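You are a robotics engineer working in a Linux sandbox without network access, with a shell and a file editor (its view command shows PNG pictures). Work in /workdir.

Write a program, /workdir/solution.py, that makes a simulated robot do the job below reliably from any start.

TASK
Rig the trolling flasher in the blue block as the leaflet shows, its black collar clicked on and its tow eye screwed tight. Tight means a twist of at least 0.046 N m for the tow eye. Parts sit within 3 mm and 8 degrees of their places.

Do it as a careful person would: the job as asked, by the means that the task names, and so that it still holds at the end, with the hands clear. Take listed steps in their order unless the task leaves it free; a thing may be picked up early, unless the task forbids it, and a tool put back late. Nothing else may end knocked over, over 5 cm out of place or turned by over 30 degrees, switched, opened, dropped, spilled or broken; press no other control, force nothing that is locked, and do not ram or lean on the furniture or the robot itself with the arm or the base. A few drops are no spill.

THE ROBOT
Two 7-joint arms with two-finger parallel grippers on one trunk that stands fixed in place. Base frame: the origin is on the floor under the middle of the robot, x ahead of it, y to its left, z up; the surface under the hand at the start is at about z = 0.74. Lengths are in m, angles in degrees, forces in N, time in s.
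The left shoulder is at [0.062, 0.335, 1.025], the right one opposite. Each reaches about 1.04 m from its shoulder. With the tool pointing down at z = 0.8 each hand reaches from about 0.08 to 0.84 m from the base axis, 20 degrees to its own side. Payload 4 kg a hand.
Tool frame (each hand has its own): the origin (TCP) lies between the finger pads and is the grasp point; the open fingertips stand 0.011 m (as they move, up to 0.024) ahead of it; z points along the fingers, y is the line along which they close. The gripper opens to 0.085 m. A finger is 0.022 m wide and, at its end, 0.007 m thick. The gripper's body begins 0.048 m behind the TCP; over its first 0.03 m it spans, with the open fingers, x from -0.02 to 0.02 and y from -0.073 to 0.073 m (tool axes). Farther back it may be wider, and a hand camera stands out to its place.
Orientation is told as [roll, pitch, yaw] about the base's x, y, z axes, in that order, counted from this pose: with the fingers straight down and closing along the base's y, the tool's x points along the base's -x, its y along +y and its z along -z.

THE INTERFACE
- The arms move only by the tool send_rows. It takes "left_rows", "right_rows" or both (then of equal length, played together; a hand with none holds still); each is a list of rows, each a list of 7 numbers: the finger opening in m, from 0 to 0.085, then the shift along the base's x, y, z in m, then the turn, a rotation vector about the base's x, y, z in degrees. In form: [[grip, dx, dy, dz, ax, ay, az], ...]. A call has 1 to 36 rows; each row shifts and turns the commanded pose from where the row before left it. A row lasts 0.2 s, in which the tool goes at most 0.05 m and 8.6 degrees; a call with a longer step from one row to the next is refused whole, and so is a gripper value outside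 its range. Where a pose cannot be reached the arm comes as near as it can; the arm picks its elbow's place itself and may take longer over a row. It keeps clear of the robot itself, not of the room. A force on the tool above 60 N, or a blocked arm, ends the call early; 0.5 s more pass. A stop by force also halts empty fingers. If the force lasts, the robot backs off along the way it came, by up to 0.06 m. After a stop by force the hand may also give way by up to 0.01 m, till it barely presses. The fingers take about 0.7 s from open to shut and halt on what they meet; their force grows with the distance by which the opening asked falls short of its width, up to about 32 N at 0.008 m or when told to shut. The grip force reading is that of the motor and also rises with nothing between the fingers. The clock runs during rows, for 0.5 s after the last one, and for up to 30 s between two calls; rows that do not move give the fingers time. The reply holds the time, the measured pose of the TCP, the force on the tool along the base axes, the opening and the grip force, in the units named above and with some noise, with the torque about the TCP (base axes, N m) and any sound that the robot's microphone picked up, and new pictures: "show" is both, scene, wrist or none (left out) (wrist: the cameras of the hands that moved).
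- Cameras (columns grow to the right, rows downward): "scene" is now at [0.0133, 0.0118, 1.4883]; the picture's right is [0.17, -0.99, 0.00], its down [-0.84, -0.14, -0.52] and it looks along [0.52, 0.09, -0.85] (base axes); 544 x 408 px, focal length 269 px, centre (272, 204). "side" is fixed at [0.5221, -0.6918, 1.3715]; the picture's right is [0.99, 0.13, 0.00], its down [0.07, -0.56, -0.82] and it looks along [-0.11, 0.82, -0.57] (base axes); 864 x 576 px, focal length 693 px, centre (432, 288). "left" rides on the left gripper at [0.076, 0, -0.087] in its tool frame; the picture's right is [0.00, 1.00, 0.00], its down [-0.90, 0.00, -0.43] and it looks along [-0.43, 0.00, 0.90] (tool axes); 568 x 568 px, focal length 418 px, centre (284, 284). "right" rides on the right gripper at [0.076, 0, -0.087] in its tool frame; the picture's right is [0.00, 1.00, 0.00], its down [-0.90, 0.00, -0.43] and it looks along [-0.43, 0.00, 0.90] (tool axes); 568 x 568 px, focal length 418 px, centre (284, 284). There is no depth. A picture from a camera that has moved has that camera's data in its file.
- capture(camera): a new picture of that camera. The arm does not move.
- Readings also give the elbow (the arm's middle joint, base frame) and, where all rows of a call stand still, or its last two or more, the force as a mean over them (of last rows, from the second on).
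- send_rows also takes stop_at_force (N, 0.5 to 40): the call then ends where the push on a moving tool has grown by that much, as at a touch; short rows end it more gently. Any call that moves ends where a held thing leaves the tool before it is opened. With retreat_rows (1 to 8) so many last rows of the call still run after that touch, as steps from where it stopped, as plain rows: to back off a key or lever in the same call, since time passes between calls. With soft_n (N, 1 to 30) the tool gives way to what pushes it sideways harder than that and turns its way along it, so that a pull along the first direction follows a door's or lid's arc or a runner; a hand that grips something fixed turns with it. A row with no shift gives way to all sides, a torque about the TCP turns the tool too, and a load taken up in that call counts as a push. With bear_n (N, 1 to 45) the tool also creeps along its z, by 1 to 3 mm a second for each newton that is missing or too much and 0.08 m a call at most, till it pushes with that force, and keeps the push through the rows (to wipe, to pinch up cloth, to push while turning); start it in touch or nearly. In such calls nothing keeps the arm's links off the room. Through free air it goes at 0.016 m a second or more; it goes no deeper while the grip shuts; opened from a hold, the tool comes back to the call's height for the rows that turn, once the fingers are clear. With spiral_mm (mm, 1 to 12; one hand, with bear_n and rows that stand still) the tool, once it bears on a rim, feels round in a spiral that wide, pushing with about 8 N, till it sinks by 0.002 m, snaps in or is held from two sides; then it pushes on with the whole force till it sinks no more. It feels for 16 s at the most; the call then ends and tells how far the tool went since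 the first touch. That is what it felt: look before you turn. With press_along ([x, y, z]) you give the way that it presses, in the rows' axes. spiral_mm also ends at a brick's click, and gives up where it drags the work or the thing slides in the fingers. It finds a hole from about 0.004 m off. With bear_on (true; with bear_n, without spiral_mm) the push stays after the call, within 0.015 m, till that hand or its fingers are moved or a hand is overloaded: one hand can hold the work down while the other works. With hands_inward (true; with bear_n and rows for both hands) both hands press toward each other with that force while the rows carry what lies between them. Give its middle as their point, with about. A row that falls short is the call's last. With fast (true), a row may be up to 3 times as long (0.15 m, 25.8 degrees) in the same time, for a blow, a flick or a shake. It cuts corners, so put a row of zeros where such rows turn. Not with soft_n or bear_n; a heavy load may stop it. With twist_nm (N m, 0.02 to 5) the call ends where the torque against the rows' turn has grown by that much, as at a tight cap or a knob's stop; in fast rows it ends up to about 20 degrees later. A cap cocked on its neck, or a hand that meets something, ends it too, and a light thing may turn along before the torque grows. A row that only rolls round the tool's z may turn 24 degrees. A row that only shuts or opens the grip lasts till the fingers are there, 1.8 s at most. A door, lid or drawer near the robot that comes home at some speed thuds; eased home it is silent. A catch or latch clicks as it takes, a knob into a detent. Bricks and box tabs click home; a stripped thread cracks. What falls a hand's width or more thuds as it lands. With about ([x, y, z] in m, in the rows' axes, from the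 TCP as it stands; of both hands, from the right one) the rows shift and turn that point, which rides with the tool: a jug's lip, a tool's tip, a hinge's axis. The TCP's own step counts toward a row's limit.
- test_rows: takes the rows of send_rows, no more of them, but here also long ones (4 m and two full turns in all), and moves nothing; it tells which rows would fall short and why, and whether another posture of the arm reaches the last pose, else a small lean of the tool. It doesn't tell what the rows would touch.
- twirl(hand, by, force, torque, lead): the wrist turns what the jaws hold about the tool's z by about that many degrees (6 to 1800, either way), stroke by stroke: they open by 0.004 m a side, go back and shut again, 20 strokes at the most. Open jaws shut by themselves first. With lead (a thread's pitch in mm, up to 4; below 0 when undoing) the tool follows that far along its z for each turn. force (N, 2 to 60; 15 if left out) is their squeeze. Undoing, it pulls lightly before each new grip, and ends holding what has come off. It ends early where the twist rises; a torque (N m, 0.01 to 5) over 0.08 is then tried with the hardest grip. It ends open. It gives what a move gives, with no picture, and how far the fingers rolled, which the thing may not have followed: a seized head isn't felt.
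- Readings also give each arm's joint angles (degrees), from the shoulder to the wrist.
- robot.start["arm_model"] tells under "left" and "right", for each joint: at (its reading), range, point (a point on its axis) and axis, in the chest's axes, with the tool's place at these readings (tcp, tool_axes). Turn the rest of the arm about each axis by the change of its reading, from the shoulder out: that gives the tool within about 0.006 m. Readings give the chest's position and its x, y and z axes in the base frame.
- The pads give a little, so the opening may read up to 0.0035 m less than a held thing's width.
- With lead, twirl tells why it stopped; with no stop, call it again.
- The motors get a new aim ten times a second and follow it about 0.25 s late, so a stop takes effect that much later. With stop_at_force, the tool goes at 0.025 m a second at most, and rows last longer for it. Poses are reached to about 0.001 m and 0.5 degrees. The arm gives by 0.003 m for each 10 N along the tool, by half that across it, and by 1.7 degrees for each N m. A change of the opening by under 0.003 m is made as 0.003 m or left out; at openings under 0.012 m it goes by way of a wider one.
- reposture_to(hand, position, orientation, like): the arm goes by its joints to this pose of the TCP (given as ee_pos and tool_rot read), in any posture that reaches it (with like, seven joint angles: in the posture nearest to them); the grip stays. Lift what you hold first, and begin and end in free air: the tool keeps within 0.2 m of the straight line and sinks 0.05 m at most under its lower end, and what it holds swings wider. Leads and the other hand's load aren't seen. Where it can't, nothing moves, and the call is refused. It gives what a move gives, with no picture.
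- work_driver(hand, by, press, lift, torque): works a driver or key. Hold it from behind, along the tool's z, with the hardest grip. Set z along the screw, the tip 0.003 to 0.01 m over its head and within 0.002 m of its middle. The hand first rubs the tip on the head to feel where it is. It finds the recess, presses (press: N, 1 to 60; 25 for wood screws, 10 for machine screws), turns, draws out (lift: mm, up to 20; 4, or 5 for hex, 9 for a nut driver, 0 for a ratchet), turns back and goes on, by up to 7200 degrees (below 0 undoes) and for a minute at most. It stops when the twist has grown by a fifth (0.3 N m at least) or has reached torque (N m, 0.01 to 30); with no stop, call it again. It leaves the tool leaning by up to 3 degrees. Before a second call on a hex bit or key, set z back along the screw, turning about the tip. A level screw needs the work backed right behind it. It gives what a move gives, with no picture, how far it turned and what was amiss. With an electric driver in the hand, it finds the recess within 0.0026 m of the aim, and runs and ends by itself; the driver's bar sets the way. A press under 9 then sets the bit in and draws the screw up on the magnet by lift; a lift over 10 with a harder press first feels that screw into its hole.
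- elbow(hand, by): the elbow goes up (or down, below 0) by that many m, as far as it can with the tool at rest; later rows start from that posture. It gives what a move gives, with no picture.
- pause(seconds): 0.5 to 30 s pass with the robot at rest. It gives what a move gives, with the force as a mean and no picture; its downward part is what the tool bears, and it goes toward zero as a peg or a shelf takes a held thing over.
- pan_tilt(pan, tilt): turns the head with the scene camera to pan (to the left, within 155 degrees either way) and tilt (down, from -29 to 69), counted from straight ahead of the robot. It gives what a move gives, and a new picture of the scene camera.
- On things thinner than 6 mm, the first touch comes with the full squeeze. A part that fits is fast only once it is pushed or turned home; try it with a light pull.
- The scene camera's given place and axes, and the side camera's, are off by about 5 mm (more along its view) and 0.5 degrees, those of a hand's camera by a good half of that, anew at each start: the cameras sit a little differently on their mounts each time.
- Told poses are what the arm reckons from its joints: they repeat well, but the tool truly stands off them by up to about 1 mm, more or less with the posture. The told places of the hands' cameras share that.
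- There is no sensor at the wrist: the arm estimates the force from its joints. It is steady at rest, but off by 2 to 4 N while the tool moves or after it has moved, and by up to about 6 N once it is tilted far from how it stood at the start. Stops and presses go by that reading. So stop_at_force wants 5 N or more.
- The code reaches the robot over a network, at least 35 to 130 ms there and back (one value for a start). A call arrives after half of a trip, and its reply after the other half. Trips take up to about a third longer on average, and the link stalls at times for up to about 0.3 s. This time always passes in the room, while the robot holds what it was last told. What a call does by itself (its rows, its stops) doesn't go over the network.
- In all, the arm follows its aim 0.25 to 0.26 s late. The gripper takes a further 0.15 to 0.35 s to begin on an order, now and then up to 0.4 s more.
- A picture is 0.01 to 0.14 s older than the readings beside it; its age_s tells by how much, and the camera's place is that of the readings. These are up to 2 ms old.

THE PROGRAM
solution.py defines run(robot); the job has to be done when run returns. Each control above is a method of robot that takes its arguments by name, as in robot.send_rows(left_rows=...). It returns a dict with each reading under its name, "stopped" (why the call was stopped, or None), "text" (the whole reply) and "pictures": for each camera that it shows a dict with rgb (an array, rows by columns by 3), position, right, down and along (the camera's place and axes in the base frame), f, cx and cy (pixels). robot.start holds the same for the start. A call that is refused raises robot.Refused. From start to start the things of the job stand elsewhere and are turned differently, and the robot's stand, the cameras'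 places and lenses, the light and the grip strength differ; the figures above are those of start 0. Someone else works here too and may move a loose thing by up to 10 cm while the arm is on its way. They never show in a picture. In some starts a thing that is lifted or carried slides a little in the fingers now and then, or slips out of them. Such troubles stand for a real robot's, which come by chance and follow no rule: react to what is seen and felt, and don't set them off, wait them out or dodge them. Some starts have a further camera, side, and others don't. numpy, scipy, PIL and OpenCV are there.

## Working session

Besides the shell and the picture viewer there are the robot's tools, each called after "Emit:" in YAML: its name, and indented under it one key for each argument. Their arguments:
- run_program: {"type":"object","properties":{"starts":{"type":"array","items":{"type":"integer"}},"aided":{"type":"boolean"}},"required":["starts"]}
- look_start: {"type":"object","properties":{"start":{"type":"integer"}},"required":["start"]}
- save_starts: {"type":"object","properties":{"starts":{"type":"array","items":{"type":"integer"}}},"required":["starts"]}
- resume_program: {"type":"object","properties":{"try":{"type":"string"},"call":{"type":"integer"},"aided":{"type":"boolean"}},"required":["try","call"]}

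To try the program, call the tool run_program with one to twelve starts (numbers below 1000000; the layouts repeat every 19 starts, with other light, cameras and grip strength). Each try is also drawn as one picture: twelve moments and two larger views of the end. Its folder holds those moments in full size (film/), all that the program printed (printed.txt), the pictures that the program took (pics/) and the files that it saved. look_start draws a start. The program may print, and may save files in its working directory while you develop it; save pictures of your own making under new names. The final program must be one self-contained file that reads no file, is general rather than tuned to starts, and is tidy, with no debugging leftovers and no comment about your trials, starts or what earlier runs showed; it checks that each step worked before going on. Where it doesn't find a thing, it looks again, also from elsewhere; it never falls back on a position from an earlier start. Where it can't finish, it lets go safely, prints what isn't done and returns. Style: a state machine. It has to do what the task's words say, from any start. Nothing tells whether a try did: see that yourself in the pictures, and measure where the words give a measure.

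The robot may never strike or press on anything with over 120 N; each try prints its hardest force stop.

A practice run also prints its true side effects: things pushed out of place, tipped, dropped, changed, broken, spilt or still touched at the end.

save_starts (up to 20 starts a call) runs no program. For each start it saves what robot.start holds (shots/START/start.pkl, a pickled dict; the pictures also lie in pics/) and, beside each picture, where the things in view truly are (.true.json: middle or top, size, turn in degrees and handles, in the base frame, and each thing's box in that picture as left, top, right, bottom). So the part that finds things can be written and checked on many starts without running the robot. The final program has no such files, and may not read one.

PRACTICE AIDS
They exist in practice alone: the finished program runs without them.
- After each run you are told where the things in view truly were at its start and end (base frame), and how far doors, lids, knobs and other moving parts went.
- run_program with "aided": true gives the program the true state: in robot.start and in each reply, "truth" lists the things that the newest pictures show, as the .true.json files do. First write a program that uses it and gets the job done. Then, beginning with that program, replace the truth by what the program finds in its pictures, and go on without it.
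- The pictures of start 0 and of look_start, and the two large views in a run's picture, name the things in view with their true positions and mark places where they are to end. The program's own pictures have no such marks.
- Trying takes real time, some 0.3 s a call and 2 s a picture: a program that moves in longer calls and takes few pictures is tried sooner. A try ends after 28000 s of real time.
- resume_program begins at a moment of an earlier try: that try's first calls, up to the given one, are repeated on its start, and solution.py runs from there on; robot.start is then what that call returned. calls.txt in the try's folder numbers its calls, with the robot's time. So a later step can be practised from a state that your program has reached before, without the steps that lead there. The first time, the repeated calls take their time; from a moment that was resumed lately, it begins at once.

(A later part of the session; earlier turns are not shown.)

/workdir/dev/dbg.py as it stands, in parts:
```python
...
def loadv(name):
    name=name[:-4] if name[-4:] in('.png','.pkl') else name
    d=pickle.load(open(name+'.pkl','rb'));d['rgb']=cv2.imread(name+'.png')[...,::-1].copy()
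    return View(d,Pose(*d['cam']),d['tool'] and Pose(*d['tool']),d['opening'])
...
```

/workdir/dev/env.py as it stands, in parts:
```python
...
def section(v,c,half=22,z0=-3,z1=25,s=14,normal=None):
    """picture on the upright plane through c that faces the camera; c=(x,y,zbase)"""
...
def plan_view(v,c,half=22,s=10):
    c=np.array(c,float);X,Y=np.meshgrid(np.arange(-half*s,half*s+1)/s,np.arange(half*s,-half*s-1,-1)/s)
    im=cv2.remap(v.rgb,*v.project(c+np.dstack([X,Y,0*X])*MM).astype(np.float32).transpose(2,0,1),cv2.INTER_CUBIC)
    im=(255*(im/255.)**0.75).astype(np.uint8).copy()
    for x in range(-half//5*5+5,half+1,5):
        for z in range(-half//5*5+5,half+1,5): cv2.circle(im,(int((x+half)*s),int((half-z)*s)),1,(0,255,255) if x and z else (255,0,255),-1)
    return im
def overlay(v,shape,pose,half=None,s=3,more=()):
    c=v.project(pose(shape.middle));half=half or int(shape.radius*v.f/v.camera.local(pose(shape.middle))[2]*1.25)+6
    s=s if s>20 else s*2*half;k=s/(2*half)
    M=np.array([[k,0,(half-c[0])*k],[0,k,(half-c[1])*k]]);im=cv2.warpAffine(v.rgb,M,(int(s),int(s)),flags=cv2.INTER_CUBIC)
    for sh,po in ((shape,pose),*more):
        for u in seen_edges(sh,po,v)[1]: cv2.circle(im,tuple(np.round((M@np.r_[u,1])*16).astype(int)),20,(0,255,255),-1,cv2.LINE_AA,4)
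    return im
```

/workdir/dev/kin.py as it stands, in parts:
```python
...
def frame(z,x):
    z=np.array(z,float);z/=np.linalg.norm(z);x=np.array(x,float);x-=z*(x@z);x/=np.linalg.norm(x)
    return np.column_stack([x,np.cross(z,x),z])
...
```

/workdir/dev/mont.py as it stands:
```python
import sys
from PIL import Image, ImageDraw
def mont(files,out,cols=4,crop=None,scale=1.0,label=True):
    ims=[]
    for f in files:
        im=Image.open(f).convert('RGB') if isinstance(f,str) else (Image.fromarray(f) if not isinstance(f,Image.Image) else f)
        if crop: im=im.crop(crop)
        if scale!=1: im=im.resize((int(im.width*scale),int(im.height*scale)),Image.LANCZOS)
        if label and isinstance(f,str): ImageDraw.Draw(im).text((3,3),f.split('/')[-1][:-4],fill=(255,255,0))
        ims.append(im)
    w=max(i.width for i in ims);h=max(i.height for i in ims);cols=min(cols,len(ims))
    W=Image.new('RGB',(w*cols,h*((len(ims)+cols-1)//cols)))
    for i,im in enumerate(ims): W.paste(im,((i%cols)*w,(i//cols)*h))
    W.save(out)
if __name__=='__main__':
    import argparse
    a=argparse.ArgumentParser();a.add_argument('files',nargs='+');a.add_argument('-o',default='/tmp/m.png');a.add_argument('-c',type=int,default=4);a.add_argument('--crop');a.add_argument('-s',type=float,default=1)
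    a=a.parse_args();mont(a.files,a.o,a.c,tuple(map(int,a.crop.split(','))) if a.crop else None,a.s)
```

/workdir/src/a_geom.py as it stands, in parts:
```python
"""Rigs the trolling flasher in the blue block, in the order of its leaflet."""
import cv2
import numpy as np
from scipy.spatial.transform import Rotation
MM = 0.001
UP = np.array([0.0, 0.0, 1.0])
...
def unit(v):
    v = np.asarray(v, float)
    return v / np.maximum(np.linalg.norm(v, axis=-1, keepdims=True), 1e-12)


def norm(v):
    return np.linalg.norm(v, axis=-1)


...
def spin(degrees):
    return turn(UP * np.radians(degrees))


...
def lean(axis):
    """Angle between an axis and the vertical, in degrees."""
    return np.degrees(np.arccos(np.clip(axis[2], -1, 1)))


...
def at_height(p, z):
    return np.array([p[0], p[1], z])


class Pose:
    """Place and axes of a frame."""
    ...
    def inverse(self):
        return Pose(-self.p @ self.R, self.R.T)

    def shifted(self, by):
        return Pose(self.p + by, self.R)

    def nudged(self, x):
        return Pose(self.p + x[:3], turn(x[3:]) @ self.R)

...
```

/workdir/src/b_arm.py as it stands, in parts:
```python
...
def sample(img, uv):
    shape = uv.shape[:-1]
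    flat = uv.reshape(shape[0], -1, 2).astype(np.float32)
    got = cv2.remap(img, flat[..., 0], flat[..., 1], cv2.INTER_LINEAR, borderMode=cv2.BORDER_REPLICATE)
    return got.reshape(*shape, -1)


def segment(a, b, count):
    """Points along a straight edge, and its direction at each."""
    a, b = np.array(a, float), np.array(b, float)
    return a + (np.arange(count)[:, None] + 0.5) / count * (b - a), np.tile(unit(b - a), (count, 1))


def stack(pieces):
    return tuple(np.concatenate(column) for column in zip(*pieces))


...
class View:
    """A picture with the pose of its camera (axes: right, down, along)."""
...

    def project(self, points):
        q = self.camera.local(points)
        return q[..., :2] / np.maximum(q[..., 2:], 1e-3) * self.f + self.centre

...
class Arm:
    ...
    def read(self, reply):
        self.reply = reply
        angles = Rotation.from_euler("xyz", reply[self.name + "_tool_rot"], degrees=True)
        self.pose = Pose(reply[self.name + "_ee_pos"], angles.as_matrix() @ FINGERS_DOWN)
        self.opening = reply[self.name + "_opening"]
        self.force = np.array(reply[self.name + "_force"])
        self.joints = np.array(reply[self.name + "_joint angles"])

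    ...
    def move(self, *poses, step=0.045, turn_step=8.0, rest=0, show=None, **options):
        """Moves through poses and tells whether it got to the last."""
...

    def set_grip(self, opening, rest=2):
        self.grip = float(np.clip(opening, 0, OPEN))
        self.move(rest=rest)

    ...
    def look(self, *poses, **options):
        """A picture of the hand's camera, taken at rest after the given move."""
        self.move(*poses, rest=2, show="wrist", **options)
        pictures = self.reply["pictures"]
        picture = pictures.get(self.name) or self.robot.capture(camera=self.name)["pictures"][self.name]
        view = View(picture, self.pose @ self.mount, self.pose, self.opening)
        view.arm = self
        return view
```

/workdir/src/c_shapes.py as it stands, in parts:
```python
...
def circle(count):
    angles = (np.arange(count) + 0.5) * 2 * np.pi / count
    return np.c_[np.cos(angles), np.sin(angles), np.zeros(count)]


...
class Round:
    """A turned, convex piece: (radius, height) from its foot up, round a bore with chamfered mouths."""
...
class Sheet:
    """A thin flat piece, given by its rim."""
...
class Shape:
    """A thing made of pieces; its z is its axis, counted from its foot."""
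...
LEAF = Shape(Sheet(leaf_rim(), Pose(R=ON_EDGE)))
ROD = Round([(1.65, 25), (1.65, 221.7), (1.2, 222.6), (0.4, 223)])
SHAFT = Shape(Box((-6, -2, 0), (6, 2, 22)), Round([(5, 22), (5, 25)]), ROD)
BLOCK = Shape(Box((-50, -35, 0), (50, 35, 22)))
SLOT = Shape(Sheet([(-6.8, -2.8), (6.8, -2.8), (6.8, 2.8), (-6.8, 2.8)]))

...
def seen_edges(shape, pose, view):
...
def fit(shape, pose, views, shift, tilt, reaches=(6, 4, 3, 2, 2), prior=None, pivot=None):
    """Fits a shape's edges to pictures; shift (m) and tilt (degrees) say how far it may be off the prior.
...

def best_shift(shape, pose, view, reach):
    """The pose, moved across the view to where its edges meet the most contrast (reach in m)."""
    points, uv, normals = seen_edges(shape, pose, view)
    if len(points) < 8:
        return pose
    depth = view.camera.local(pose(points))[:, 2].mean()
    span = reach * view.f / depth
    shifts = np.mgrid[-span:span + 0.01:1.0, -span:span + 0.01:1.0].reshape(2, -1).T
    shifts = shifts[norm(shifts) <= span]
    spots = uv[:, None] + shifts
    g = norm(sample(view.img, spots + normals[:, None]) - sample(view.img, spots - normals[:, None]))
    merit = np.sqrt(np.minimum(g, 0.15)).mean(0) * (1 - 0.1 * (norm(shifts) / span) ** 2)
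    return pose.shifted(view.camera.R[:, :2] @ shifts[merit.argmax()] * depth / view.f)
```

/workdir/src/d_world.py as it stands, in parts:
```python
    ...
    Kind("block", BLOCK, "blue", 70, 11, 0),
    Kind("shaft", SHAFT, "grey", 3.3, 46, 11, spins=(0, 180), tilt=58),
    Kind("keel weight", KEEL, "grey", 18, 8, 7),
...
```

View /tmp/m.png

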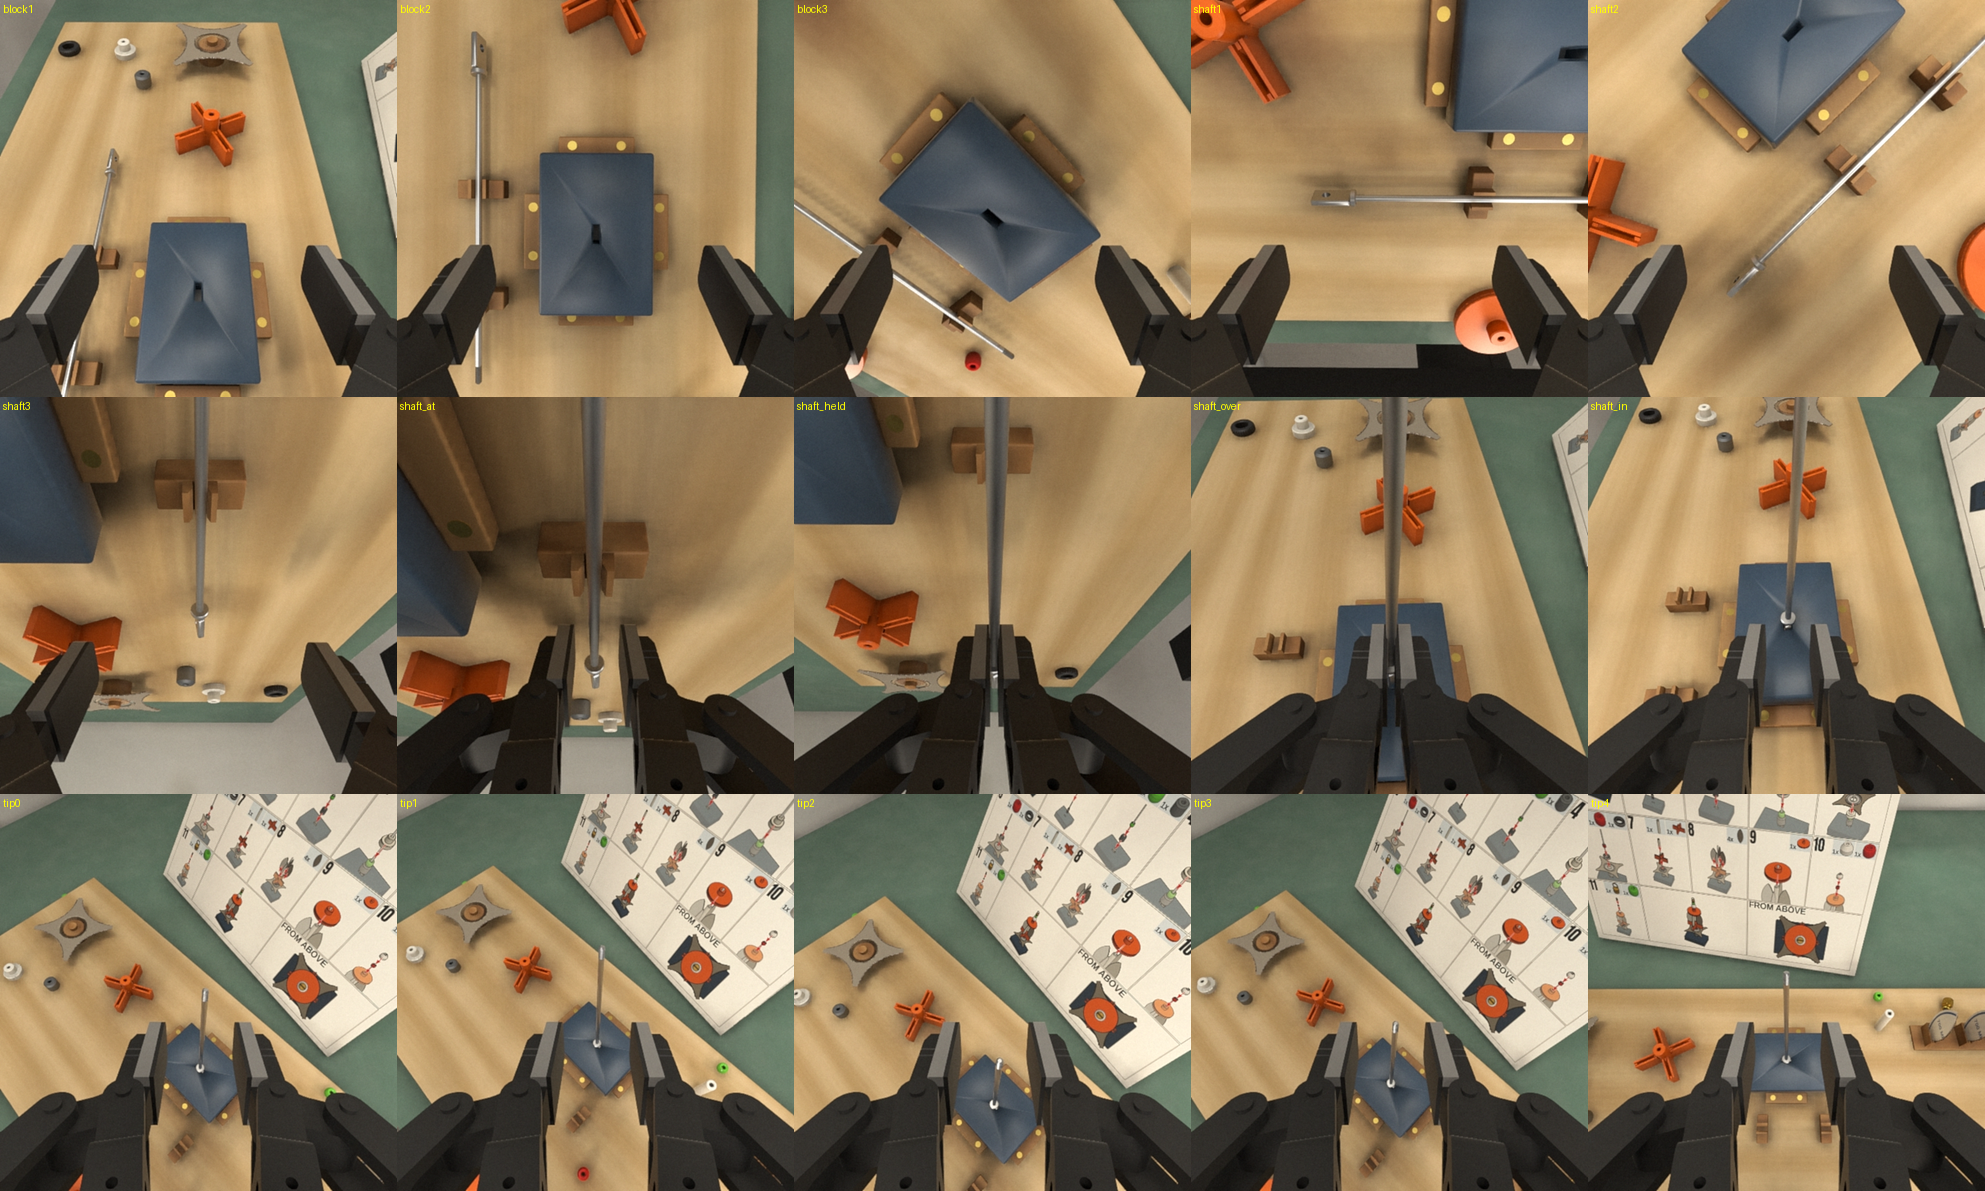

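```bash
cd /workdir && cat > /tmp/a.py <<'E'
exec(open('/workdir/dev/env.py').read())
d='/workdir/runs/008_start0/'
ims=[]
for n in ['block1','block2','block3','shaft_over','shaft_in','tip0','tip4']:
    v=loadv(d+n)
    for top in (22,24):
        B=Shape(Sheet([(-50,-35),(50,-35),(50,35),(-50,35)]))
        p,s=fit(B,Pose([.526,.06,.758+top*MM],spin(90)),[v],[.004,.004,.0001],[.1,.1,2],reaches=(8,5,3,2,2))
        print(n,top,p.p,round(p.yaw,2),round(s,2),end='  ')
    p,s=fit(B,Pose([.526,.06,.78],spin(90)),[v],[.004,.004,.004],[.1,.1,2],reaches=(8,5,3,2,2));print(p.p,round(s,2))
    if n in('block2','block3','shaft_over','shaft_in'): ims.append(overlay(v,B,p,s=600))
for n in ['block1','block2','block3']:
    v=loadv(d+n);ims.append(plan_view(v,[.526,.06,.780],half=15,s=20))
ims.append(section(loadv(d+'shaft_in'),[.526,.06,.775],half=15,z0=0,z1=30,s=20))
mont(ims,'/tmp/m.png',4,scale=.8)
E
python3 /tmp/a.py; cut -c1-120 runs/007_start0/printed.txt
```

```text
block1 22 [0.525  0.0596 0.78  ] 89.94 0.95  block1 24 [0.5249 0.0586 0.782 ] 89.89 0.65  [0.525  0.06   0.7792] 0.99
block2 22 [0.5248 0.0594 0.7799] 90.02 0.9  block2 24 [0.5244 0.0602 0.782 ] 90.18 0.5  [0.5248 0.0594 0.7796] 0.92
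block3 22 [0.5254 0.0595 0.7801] 89.88 0.64  block3 24 [0.5264 0.0605 0.782 ] 89.07 0.61  [0.5264 0.0605 0.7819] 0.61
shaft_over 22 [0.5249 0.0597 0.78  ] 90.0 0.89  shaft_over 24 [0.5245 0.0585 0.782 ] 90.0 0.71  [0.525  0.0603 0.779 ] 0.94
shaft_in 22 [0.5249 0.06   0.78  ] 89.79 0.8  shaft_in 24 [0.5247 0.0583 0.782 ] 89.39 0.54  [0.525  0.0614 0.7783] 0.82
tip0 22 [0.5243 0.0597 0.78  ] 89.9 0.88  tip0 24 [0.524  0.0592 0.782 ] 90.06 0.83  [0.5245 0.0599 0.7789] 0.88
tip4 22 [0.5248 0.06   0.78  ] 90.15 0.92  tip4 24 [0.5243 0.06   0.782 ] 90.05 0.78  [0.5255 0.06   0.7773] 0.97
repo t 8.7 [ 0.4 -0.4  0.1] [ 0.2   0.16 -0.09] [ 0.7 -0.3  4.4]
hold t 9.5 [ 0.4 -0.4  0. ] [0.2  0.16 0.01] [ 0.7 -0.1  4.4]
hold t 10.3 [ 0.4 -0.4  0.1] [0.2  0.16 0.01] [ 0.7 -0.2  4.5]
hold t 11.1 [ 0.4 -0.4  0.1] [0.2  0.16 0.01] [ 0.7 -0.2  4.4]
hold t 11.9 [ 0.4 -0.4  0.1] [0.2  0.16 0.01] [0.6 0.  4.4]
fast down t 12.9 [-0.1 -0.2 -0.3] [0.2  0.16 0.01] [3.7 0.2 3.4]
hold t 13.7 [ 0.  -0.2  0.1] [0.2  0.16 0.01] [3.5 0.2 3.5]
hold t 14.5 [ 0.  -0.2  0.1] [ 0.15  0.12 -0.07] [3.5 0.1 3.3]
hold t 15.3 [ 0.  -0.2  0. ] [ 0.15  0.12 -0.07] [3.5 0.3 3.5]
hold t 16.1 [ 0.  -0.2  0. ] [0.2  0.16 0.01] [3.8 0.3 3.3]
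slow down t 17.3 [ 0.3  0.  -0.4] [0.13 0.24 0.01] [3.3 0.5 3.8]
slow down t 18.6 [ 0.1  0.1 -0.8] [0.13 0.24 0.01] [3.2 0.5 3.2]
slow down t 19.8 [ 0.2  0.3 -0. ] [0.13 0.24 0.01] [2.9 0.6 3.5]
slow down t 21.0 [ 0.1  0.  -0.2] [0.13 0.24 0.01] [2.9 0.7 3.9]
slow down t 22.2 [ 0.2  0.2 -0.3] [0.13 0.24 0.01] [3. 1. 4.]
slow down t 23.4 [ 0.2  0.1 -0.3] [ 0.08  0.2  -0.07] [2.9 1.2 4. ]
hold t 24.2 [ 0.2  0.2 -0. ] [ 0.15  0.12 -0.07] [2.8 1.4 4. ]
hold t 25.0 [ 0.2  0.2 -0. ] [ 0.15  0.12 -0.07] [2.7 1.3 3.9]
hold t 25.8 [ 0.2  0.2 -0. ] [ 0.15  0.12 -0.07] [2.8 1.  3.9]
[0.5, 0, 0] t 26.6 [-0.3  0.2 -0. ] [ 0.15  0.12 -0.07] [2.9 1.2 3.9]
[0.5, 0, 0] t 27.4 [ 0.2  0.3 -0. ] [ 0.15  0.12 -0.07] [2.9 1.3 3.9]
[0.5, 0, 0] t 28.2 [-0.4  0.3 -0.1] [ 0.15  0.12 -0.07] [3.  1.2 3.6]
[-0.5, 0, 0] t 29.0 [ 0.1  0.3 -0. ] [ 0.15  0.12 -0.07] [2.8 1.4 3.9]
[-0.5, 0, 0] t 29.8 [ 0.2  0.1 -0.2] [0.13 0.24 0.01] [3.1 1.5 3.7]
[0, 0.5, 0] t 30.6 [-0.3 -0.4  0.1] [ 0.15  0.12 -0.07] [2.6 1.8 3.9]
[0, 0.5, 0] t 31.4 [ 0.3  0.4 -0.1] [0.2  0.16 0.01] [2.2 1.5 3.2]
[0, -0.5, 0] t 32.2 [ 0.6 -0.2 -0.5] [ 0.08  0.2  -0.07] [2.3 2.2 3.7]
[0, -0.5, 0] t 33.0 [ 0.5  0.4 -0.2] [ 0.15  0.12 -0.07] [2.2 2.3 3.6]
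slow down t 34.2 [-0.6  0.3 -0.2] [0.2  0.16 0.01] [2.6 1.7 3.6]
slow down t 35.4 [0.  0.5 0.2] [ 0.08  0.2  -0.07] [1.9 1.9 3.3]
slow down t 36.6 [-0.3  0.2 -0.9] [ 0.08  0.2  -0.07] [2.4 2.  3.1]
slow down t 37.8 [-0.2  0.4 -0.1] [0.2  0.16 0.01] [2.2 1.9 3. ]
up t 38.8 [-0.5 -0.2 -0. ] [ 0.08  0.2  -0.07] [2.1 0.6 2. ]
5 down t 39.6 [-0.5 -0.1  0.1] [ 0.08  0.2  -0.07] [2.7 0.4 2.6]
5 down t 40.4 [-0.5  0.   0.1] [ 0.15  0.12 -0.07] [2.6 0.9 2. ]
5 down t 41.2 [-0.3  0.2 -0.6] [ 0.08  0.2  -0.07] [1.3 0.7 2.4]
5 down t 42.0 [0.2 0.4 0.2] [0.2  0.16 0.01] [0.7 0.3 2.3]
up t 43.0 [-0.3  0.1 -0.2] [0.2  0.16 0.01] [ 2.7 -0.2  3.7]
saf down t 44.8 [-0.3  0.1  0.1] [ 0.08  0.2  -0.07] [2.3 0.4 4.1]
saf down t 46.6 [0.  0.2 0.3] [ 0.15  0.12 -0.07] [2.3 1.2 3.5]
saf down t 48.4 [ 0.   0.3 -0. ] [ 0.08  0.2  -0.07] [2.9 0.6 2.9]
up t 49.4 [ 0.  -0.2 -0.4] [ 0.08  0.2  -0.07] [ 1.4 -0.1  2.2]
v slow down t 52.4 [ 0.4 -0.4  0.6] [0.13 0.24 0.01] [ 0.6 -0.7  3.3]
v slow down t 55.4 [ 0.5 -0.1  0.7] [0.13 0.24 0.01] [1.7 0.1 3. ]
v slow down t 58.4 [ 0.2 -0.2 -0. ] [0.13 0.24 0.01] [1.2 0.7 3.3]
hold t 61.0 [ 0.3 -0.2  0.3] [0.2  0.16 0.01] [1.  0.8 3.5]
hold t 63.6 [ 0.3 -0.2  0.3] [0.2  0.16 0.01] [1.1 0.8 3.5]
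```

View /tmp/m.png

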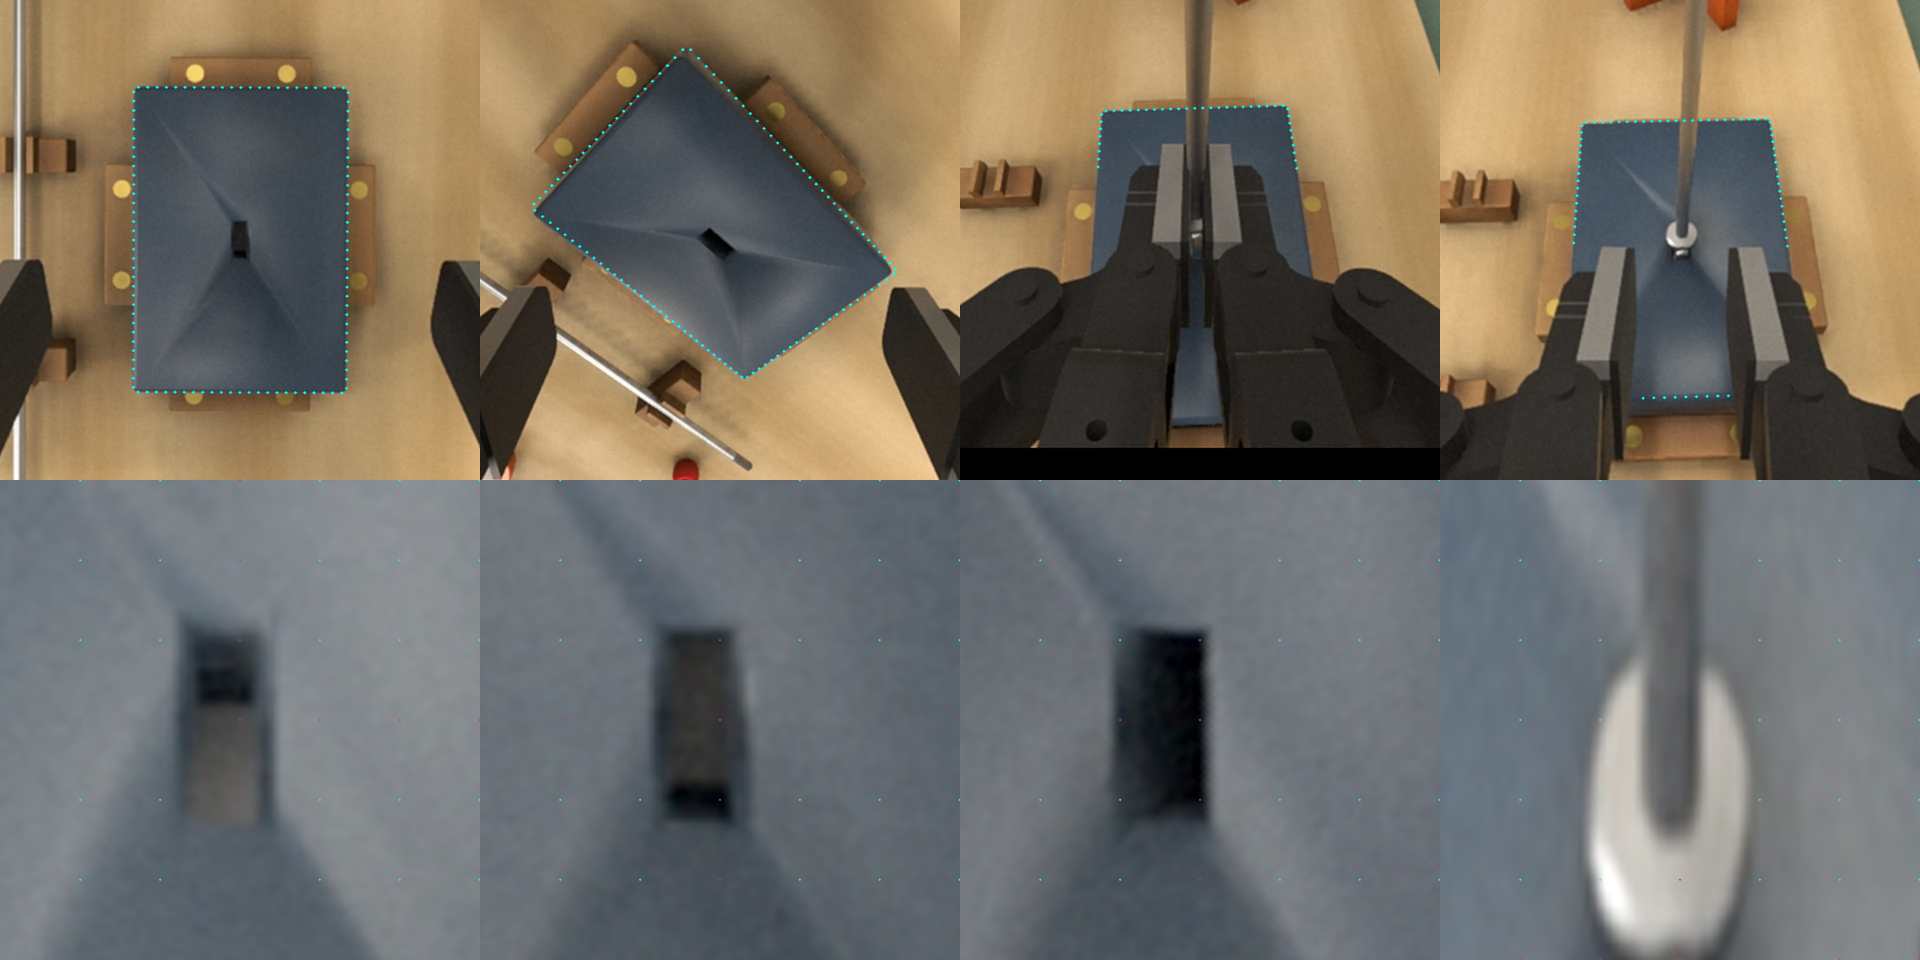

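```bash
cd /workdir && cat > /tmp/a.py <<'E'
exec(open('/workdir/dev/env.py').read())
d='/workdir/runs/008_start0/'
V=[loadv(d+'tip%d'%i) for i in range(5)]
P0=Pose([.5252,.0598,.7615],spin(90))
TIP=Shape(Round([(1.65, 170), (1.65, 221.7), (1.2, 222.6), (0.4, 223)]))
ims=[]
p,s=fit(TIP,P0,V,[.0003,.0003,.002],[1.5,1.5,.01],reaches=(14,10,6,4,3,2,2),pivot=UP*0.01);print('all',p(UP*.223),lean(p.axis),s)
for v in V:
    q,s=fit(TIP,Pose(at_height(P0.p,p.p[2]),P0.R),[v],[.0002,.0002,.0001],[1.5,1.5,.01],reaches=(14,10,6,4,3,2,2),pivot=UP*0.01);print(q(UP*.223),s)
    T=Shape(Round([(1.65, 210), (1.65, 221.7), (1.2, 222.6), (0.4, 223)]))
    c=v.project(p(UP*.219));h=26;k=8
    M=np.array([[k,0,(h-c[0])*k],[0,k,(h-c[1])*k]]);im=cv2.warpAffine(v.rgb,M,(2*h*k,2*h*k),flags=cv2.INTER_CUBIC);raw=im.copy()
    for u in seen_edges(TIP,p,v)[1]: cv2.circle(im,tuple(np.round((M@np.r_[u,1])*16).astype(int)),20,(0,255,255),-1,cv2.LINE_AA,4)
    ims.append(np.vstack([raw,im]))
mont(ims,'/tmp/m.png',5,scale=.8)
E
python3 /tmp/a.py
```

```text
all [0.5285 0.0598 0.9746] 0.910470298972901 0.6809097414729121
[0.5255 0.0571 0.9746] 0.8410175767166083
[0.5255 0.0571 0.9746] 0.8794425809737464
[0.5254 0.0573 0.9746] 0.7790023602705227
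[0.5251 0.057  0.9746] 0.7603007844711492
[0.5242 0.0601 0.9746] 0.8894978644443116
```

View /tmp/m.png

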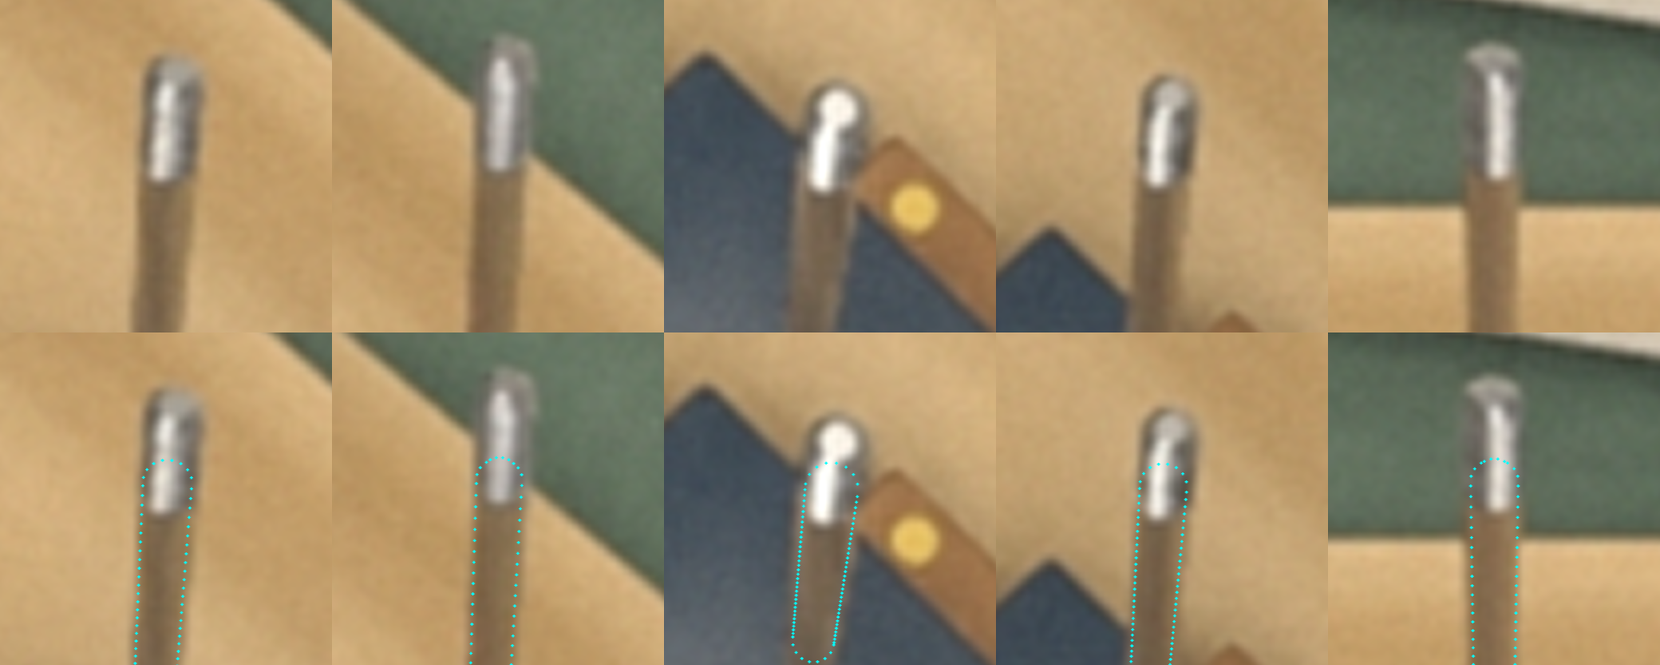

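```bash
cd /workdir && head -8 runs/008_start0/calls.txt; tail -2 runs/008_start0/calls.txt; python3 - <<'E'
s=open('/workdir/src/b_arm.py').read()
s=s.replace('''    def project(self, points):''','''    def in_hand(self):
        """The same picture, with its camera given in the tool frame."""
        view = copy.copy(self)
        view.camera, view.tool = self.tool.inverse() @ self.camera, Pose()
        return view

    def project(self, points):''')
s=s.replace('''    def set_grip(self''','''    def settle(self, pose, point=(0, 0, 0), rise=9 * MM):
        """Comes down to a pose again and again, aiming off till a point of the tool stands where it should."""
        offset = np.zeros(3)
        for _ in range(4):
            aim = pose.shifted(offset)
            self.move(aim.shifted([2 * MM, 2 * MM, rise]), aim.shifted(UP * rise / 2), step=0.012)
            self.move(aim, step=rise / 5.9, rest=1)
            miss = pose(point) - self.pose(point)
            if norm(miss[:2]) < 0.35 * MM:
                break
            offset += 0.8 * np.clip(miss, -2 * MM, 2 * MM)

    def slide(self, by, step=0.045, **options):
        return self.move(self.aim.shifted(by), step=step, **options)

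    def set_grip(self''')
s=s.replace('''        view = View(picture, self.pose @ self.mount, self.pose, self.opening)
        view.arm = self
        return view''','''        return View(picture, self.pose @ self.mount, self.pose, self.opening)''')
s=s.replace('''            self.move(aim.shifted([2 * MM, 2 * MM, rise]), aim.shifted(UP * rise / 2), step=0.012)
            self.move(aim, step=rise / 5.9, rest=1)
''','''            self.move(aim.shifted([2 * MM, 2 * MM, rise]), *[aim.shifted(UP * rise * k / 6) for k in (3, 2, 1, 0)], rest=1)
''')
open('/workdir/src/b_arm.py','w').write(s)
s=open('/workdir/src/a_geom.py').read()
s=s.replace("import cv2\n","import copy\n\nimport cv2\n")
open('/workdir/src/a_geom.py','w').write(s)
s=open('/workdir/src/c_shapes.py').read()
s=s.replace("ROD = Round([(1.65, 25), (1.65, 221.7), (1.2, 222.6), (0.4, 223)])","ROD = Round([(1.85, 25), (1.85, 222), (1.2, 223)])")
s=s.replace("SLOT = Shape(Sheet([(-6.8, -2.8), (6.8, -2.8), (6.8, 2.8), (-6.8, 2.8)]))","SLOT = Shape(Sheet([(-6.1, -2.8), (6.1, -2.8), (6.1, 2.8), (-6.1, 2.8)]))")
i=s.index('def best_shift')
s=s[:i]+'''def best_move(shape, pose, views, moves, pivot=None):
    """Tries a grid spanned by two small moves (shift and turn), and gives the pose with the most contrast at its edges."""
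    pivot = shape.middle if pivot is None else pivot

    def moved(u):
        return Pose(pose(pivot), pose.R).nudged(np.asarray(u) @ moves) @ Pose(-pivot)

    seen = []
    for view in views:
        points, uv, normals = seen_edges(shape, pose, view)
        if len(points) > 5:
            flow = np.stack([view.project(moved(u)(points)) - view.project(moved(-u)(points)) for u in np.eye(2)], 1) / 2
            seen.append((view, uv, normals, flow))
    if not seen:
        return pose
    count = int(np.clip(max(norm(flow).max() for *_, flow in seen), 3, 45))
    grid = np.mgrid[-count:count + 1, -count:count + 1].reshape(2, -1).T / count
    grid = grid[norm(grid) <= 1]
    merit = 0
    for view, uv, normals, flow in seen:
        spots = uv[:, None] + grid @ flow
        g = norm(sample(view.img, spots + normals[:, None]) - sample(view.img, spots - normals[:, None]))
        merit = merit + np.sqrt(np.minimum(g, 0.15)).mean(0)
    return moved(grid[(merit * (1 - 0.08 * norm(grid) ** 2)).argmax()])


def shifts(*ways):
    return np.c_[ways, np.zeros((len(ways), 3))]


LEVEL = np.eye(3)[:2]
'''
open('/workdir/src/c_shapes.py','w').write(s)
s=open('/workdir/src/d_world.py').read()
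s=s.replace('"grey", 3.3, 46','"grey", 4, 46')
open('/workdir/src/d_world.py','w').write(s)
E
cat > /tmp/a.py <<'E'
exec(open('/workdir/dev/env.py').read())
import time
d='/workdir/runs/008_start0/'
V=[loadv(d+'tip%d'%i) for i in range(5)]
P0=Pose([.5252,.0598,.7615],spin(90))
class Rod(Round):
    def edges(self, eye):
        side = unit(np.cross(UP, eye)) * self.r[0]
        return stack([segment(way + UP * self.z[0], way + UP * self.z[-1], 30) for way in (side, -side)])
for r in (1.65,1.8,1.9,2.0,2.1):
  TIP=Shape(Rod([(r,150),(r,222)]))
  for vs in ([0,4],[1,4],[3,4]):
    vs=[V[i] for i in vs];t=time.time()
    p=best_move(TIP,P0,vs,np.c_[np.zeros((2,3)),LEVEL*np.radians(2.5)],pivot=UP*.01)
    q,s=fit(TIP,p,vs,[.0003,.0003,.0001],[1.5,1.5,.01],reaches=(2,2),pivot=UP*0.01,prior=P0);print(r,p(UP*.223),q(UP*.223),round(s,2),round(time.time()-t,2))
E
python3 /tmp/a.py
```

```text
1 0.2 s test_rows
2 5.4 s send_rows
3 5.5 s test_rows
4 10.5 s send_rows
5 11.5 s send_rows
6 11.7 s test_rows
7 13.9 s send_rows
8 14.9 s send_rows
49 74.5 s send_rows
50 74.7 s capture
1.65 [0.5279 0.0598 0.9845] [0.5289 0.0601 0.9845] 0.78 0.01
1.65 [0.5287 0.0598 0.9845] [0.5288 0.0601 0.9845] 0.81 0.01
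1.65 [0.5279 0.0598 0.9845] [0.5287 0.0602 0.9845] 0.75 0.01
1.8 [0.5287 0.0598 0.9845] [0.5291 0.0601 0.9845] 0.88 0.01
1.8 [0.5287 0.0598 0.9845] [0.5289 0.0601 0.9845] 0.87 0.01
1.8 [0.5287 0.0598 0.9845] [0.529  0.0601 0.9845] 0.83 0.01
1.9 [0.5292 0.0602 0.9845] [0.5291 0.0601 0.9845] 0.9 0.01
1.9 [0.5287 0.0602 0.9845] [0.529  0.0601 0.9845] 0.88 0.01
1.9 [0.5292 0.0602 0.9845] [0.5291 0.0601 0.9845] 0.85 0.01
2.0 [0.5292 0.0602 0.9845] [0.5292 0.0602 0.9845] 0.89 0.01
2.0 [0.5292 0.0602 0.9845] [0.5291 0.0601 0.9845] 0.85 0.01
2.0 [0.5292 0.0602 0.9845] [0.5292 0.0602 0.9845] 0.86 0.01
2.1 [0.5292 0.0602 0.9845] [0.5292 0.0602 0.9845] 0.82 0.01
2.1 [0.5292 0.0602 0.9845] [0.5292 0.0602 0.9845] 0.79 0.01
2.1 [0.5292 0.0602 0.9845] [0.5293 0.0602 0.9845] 0.81 0.01
```

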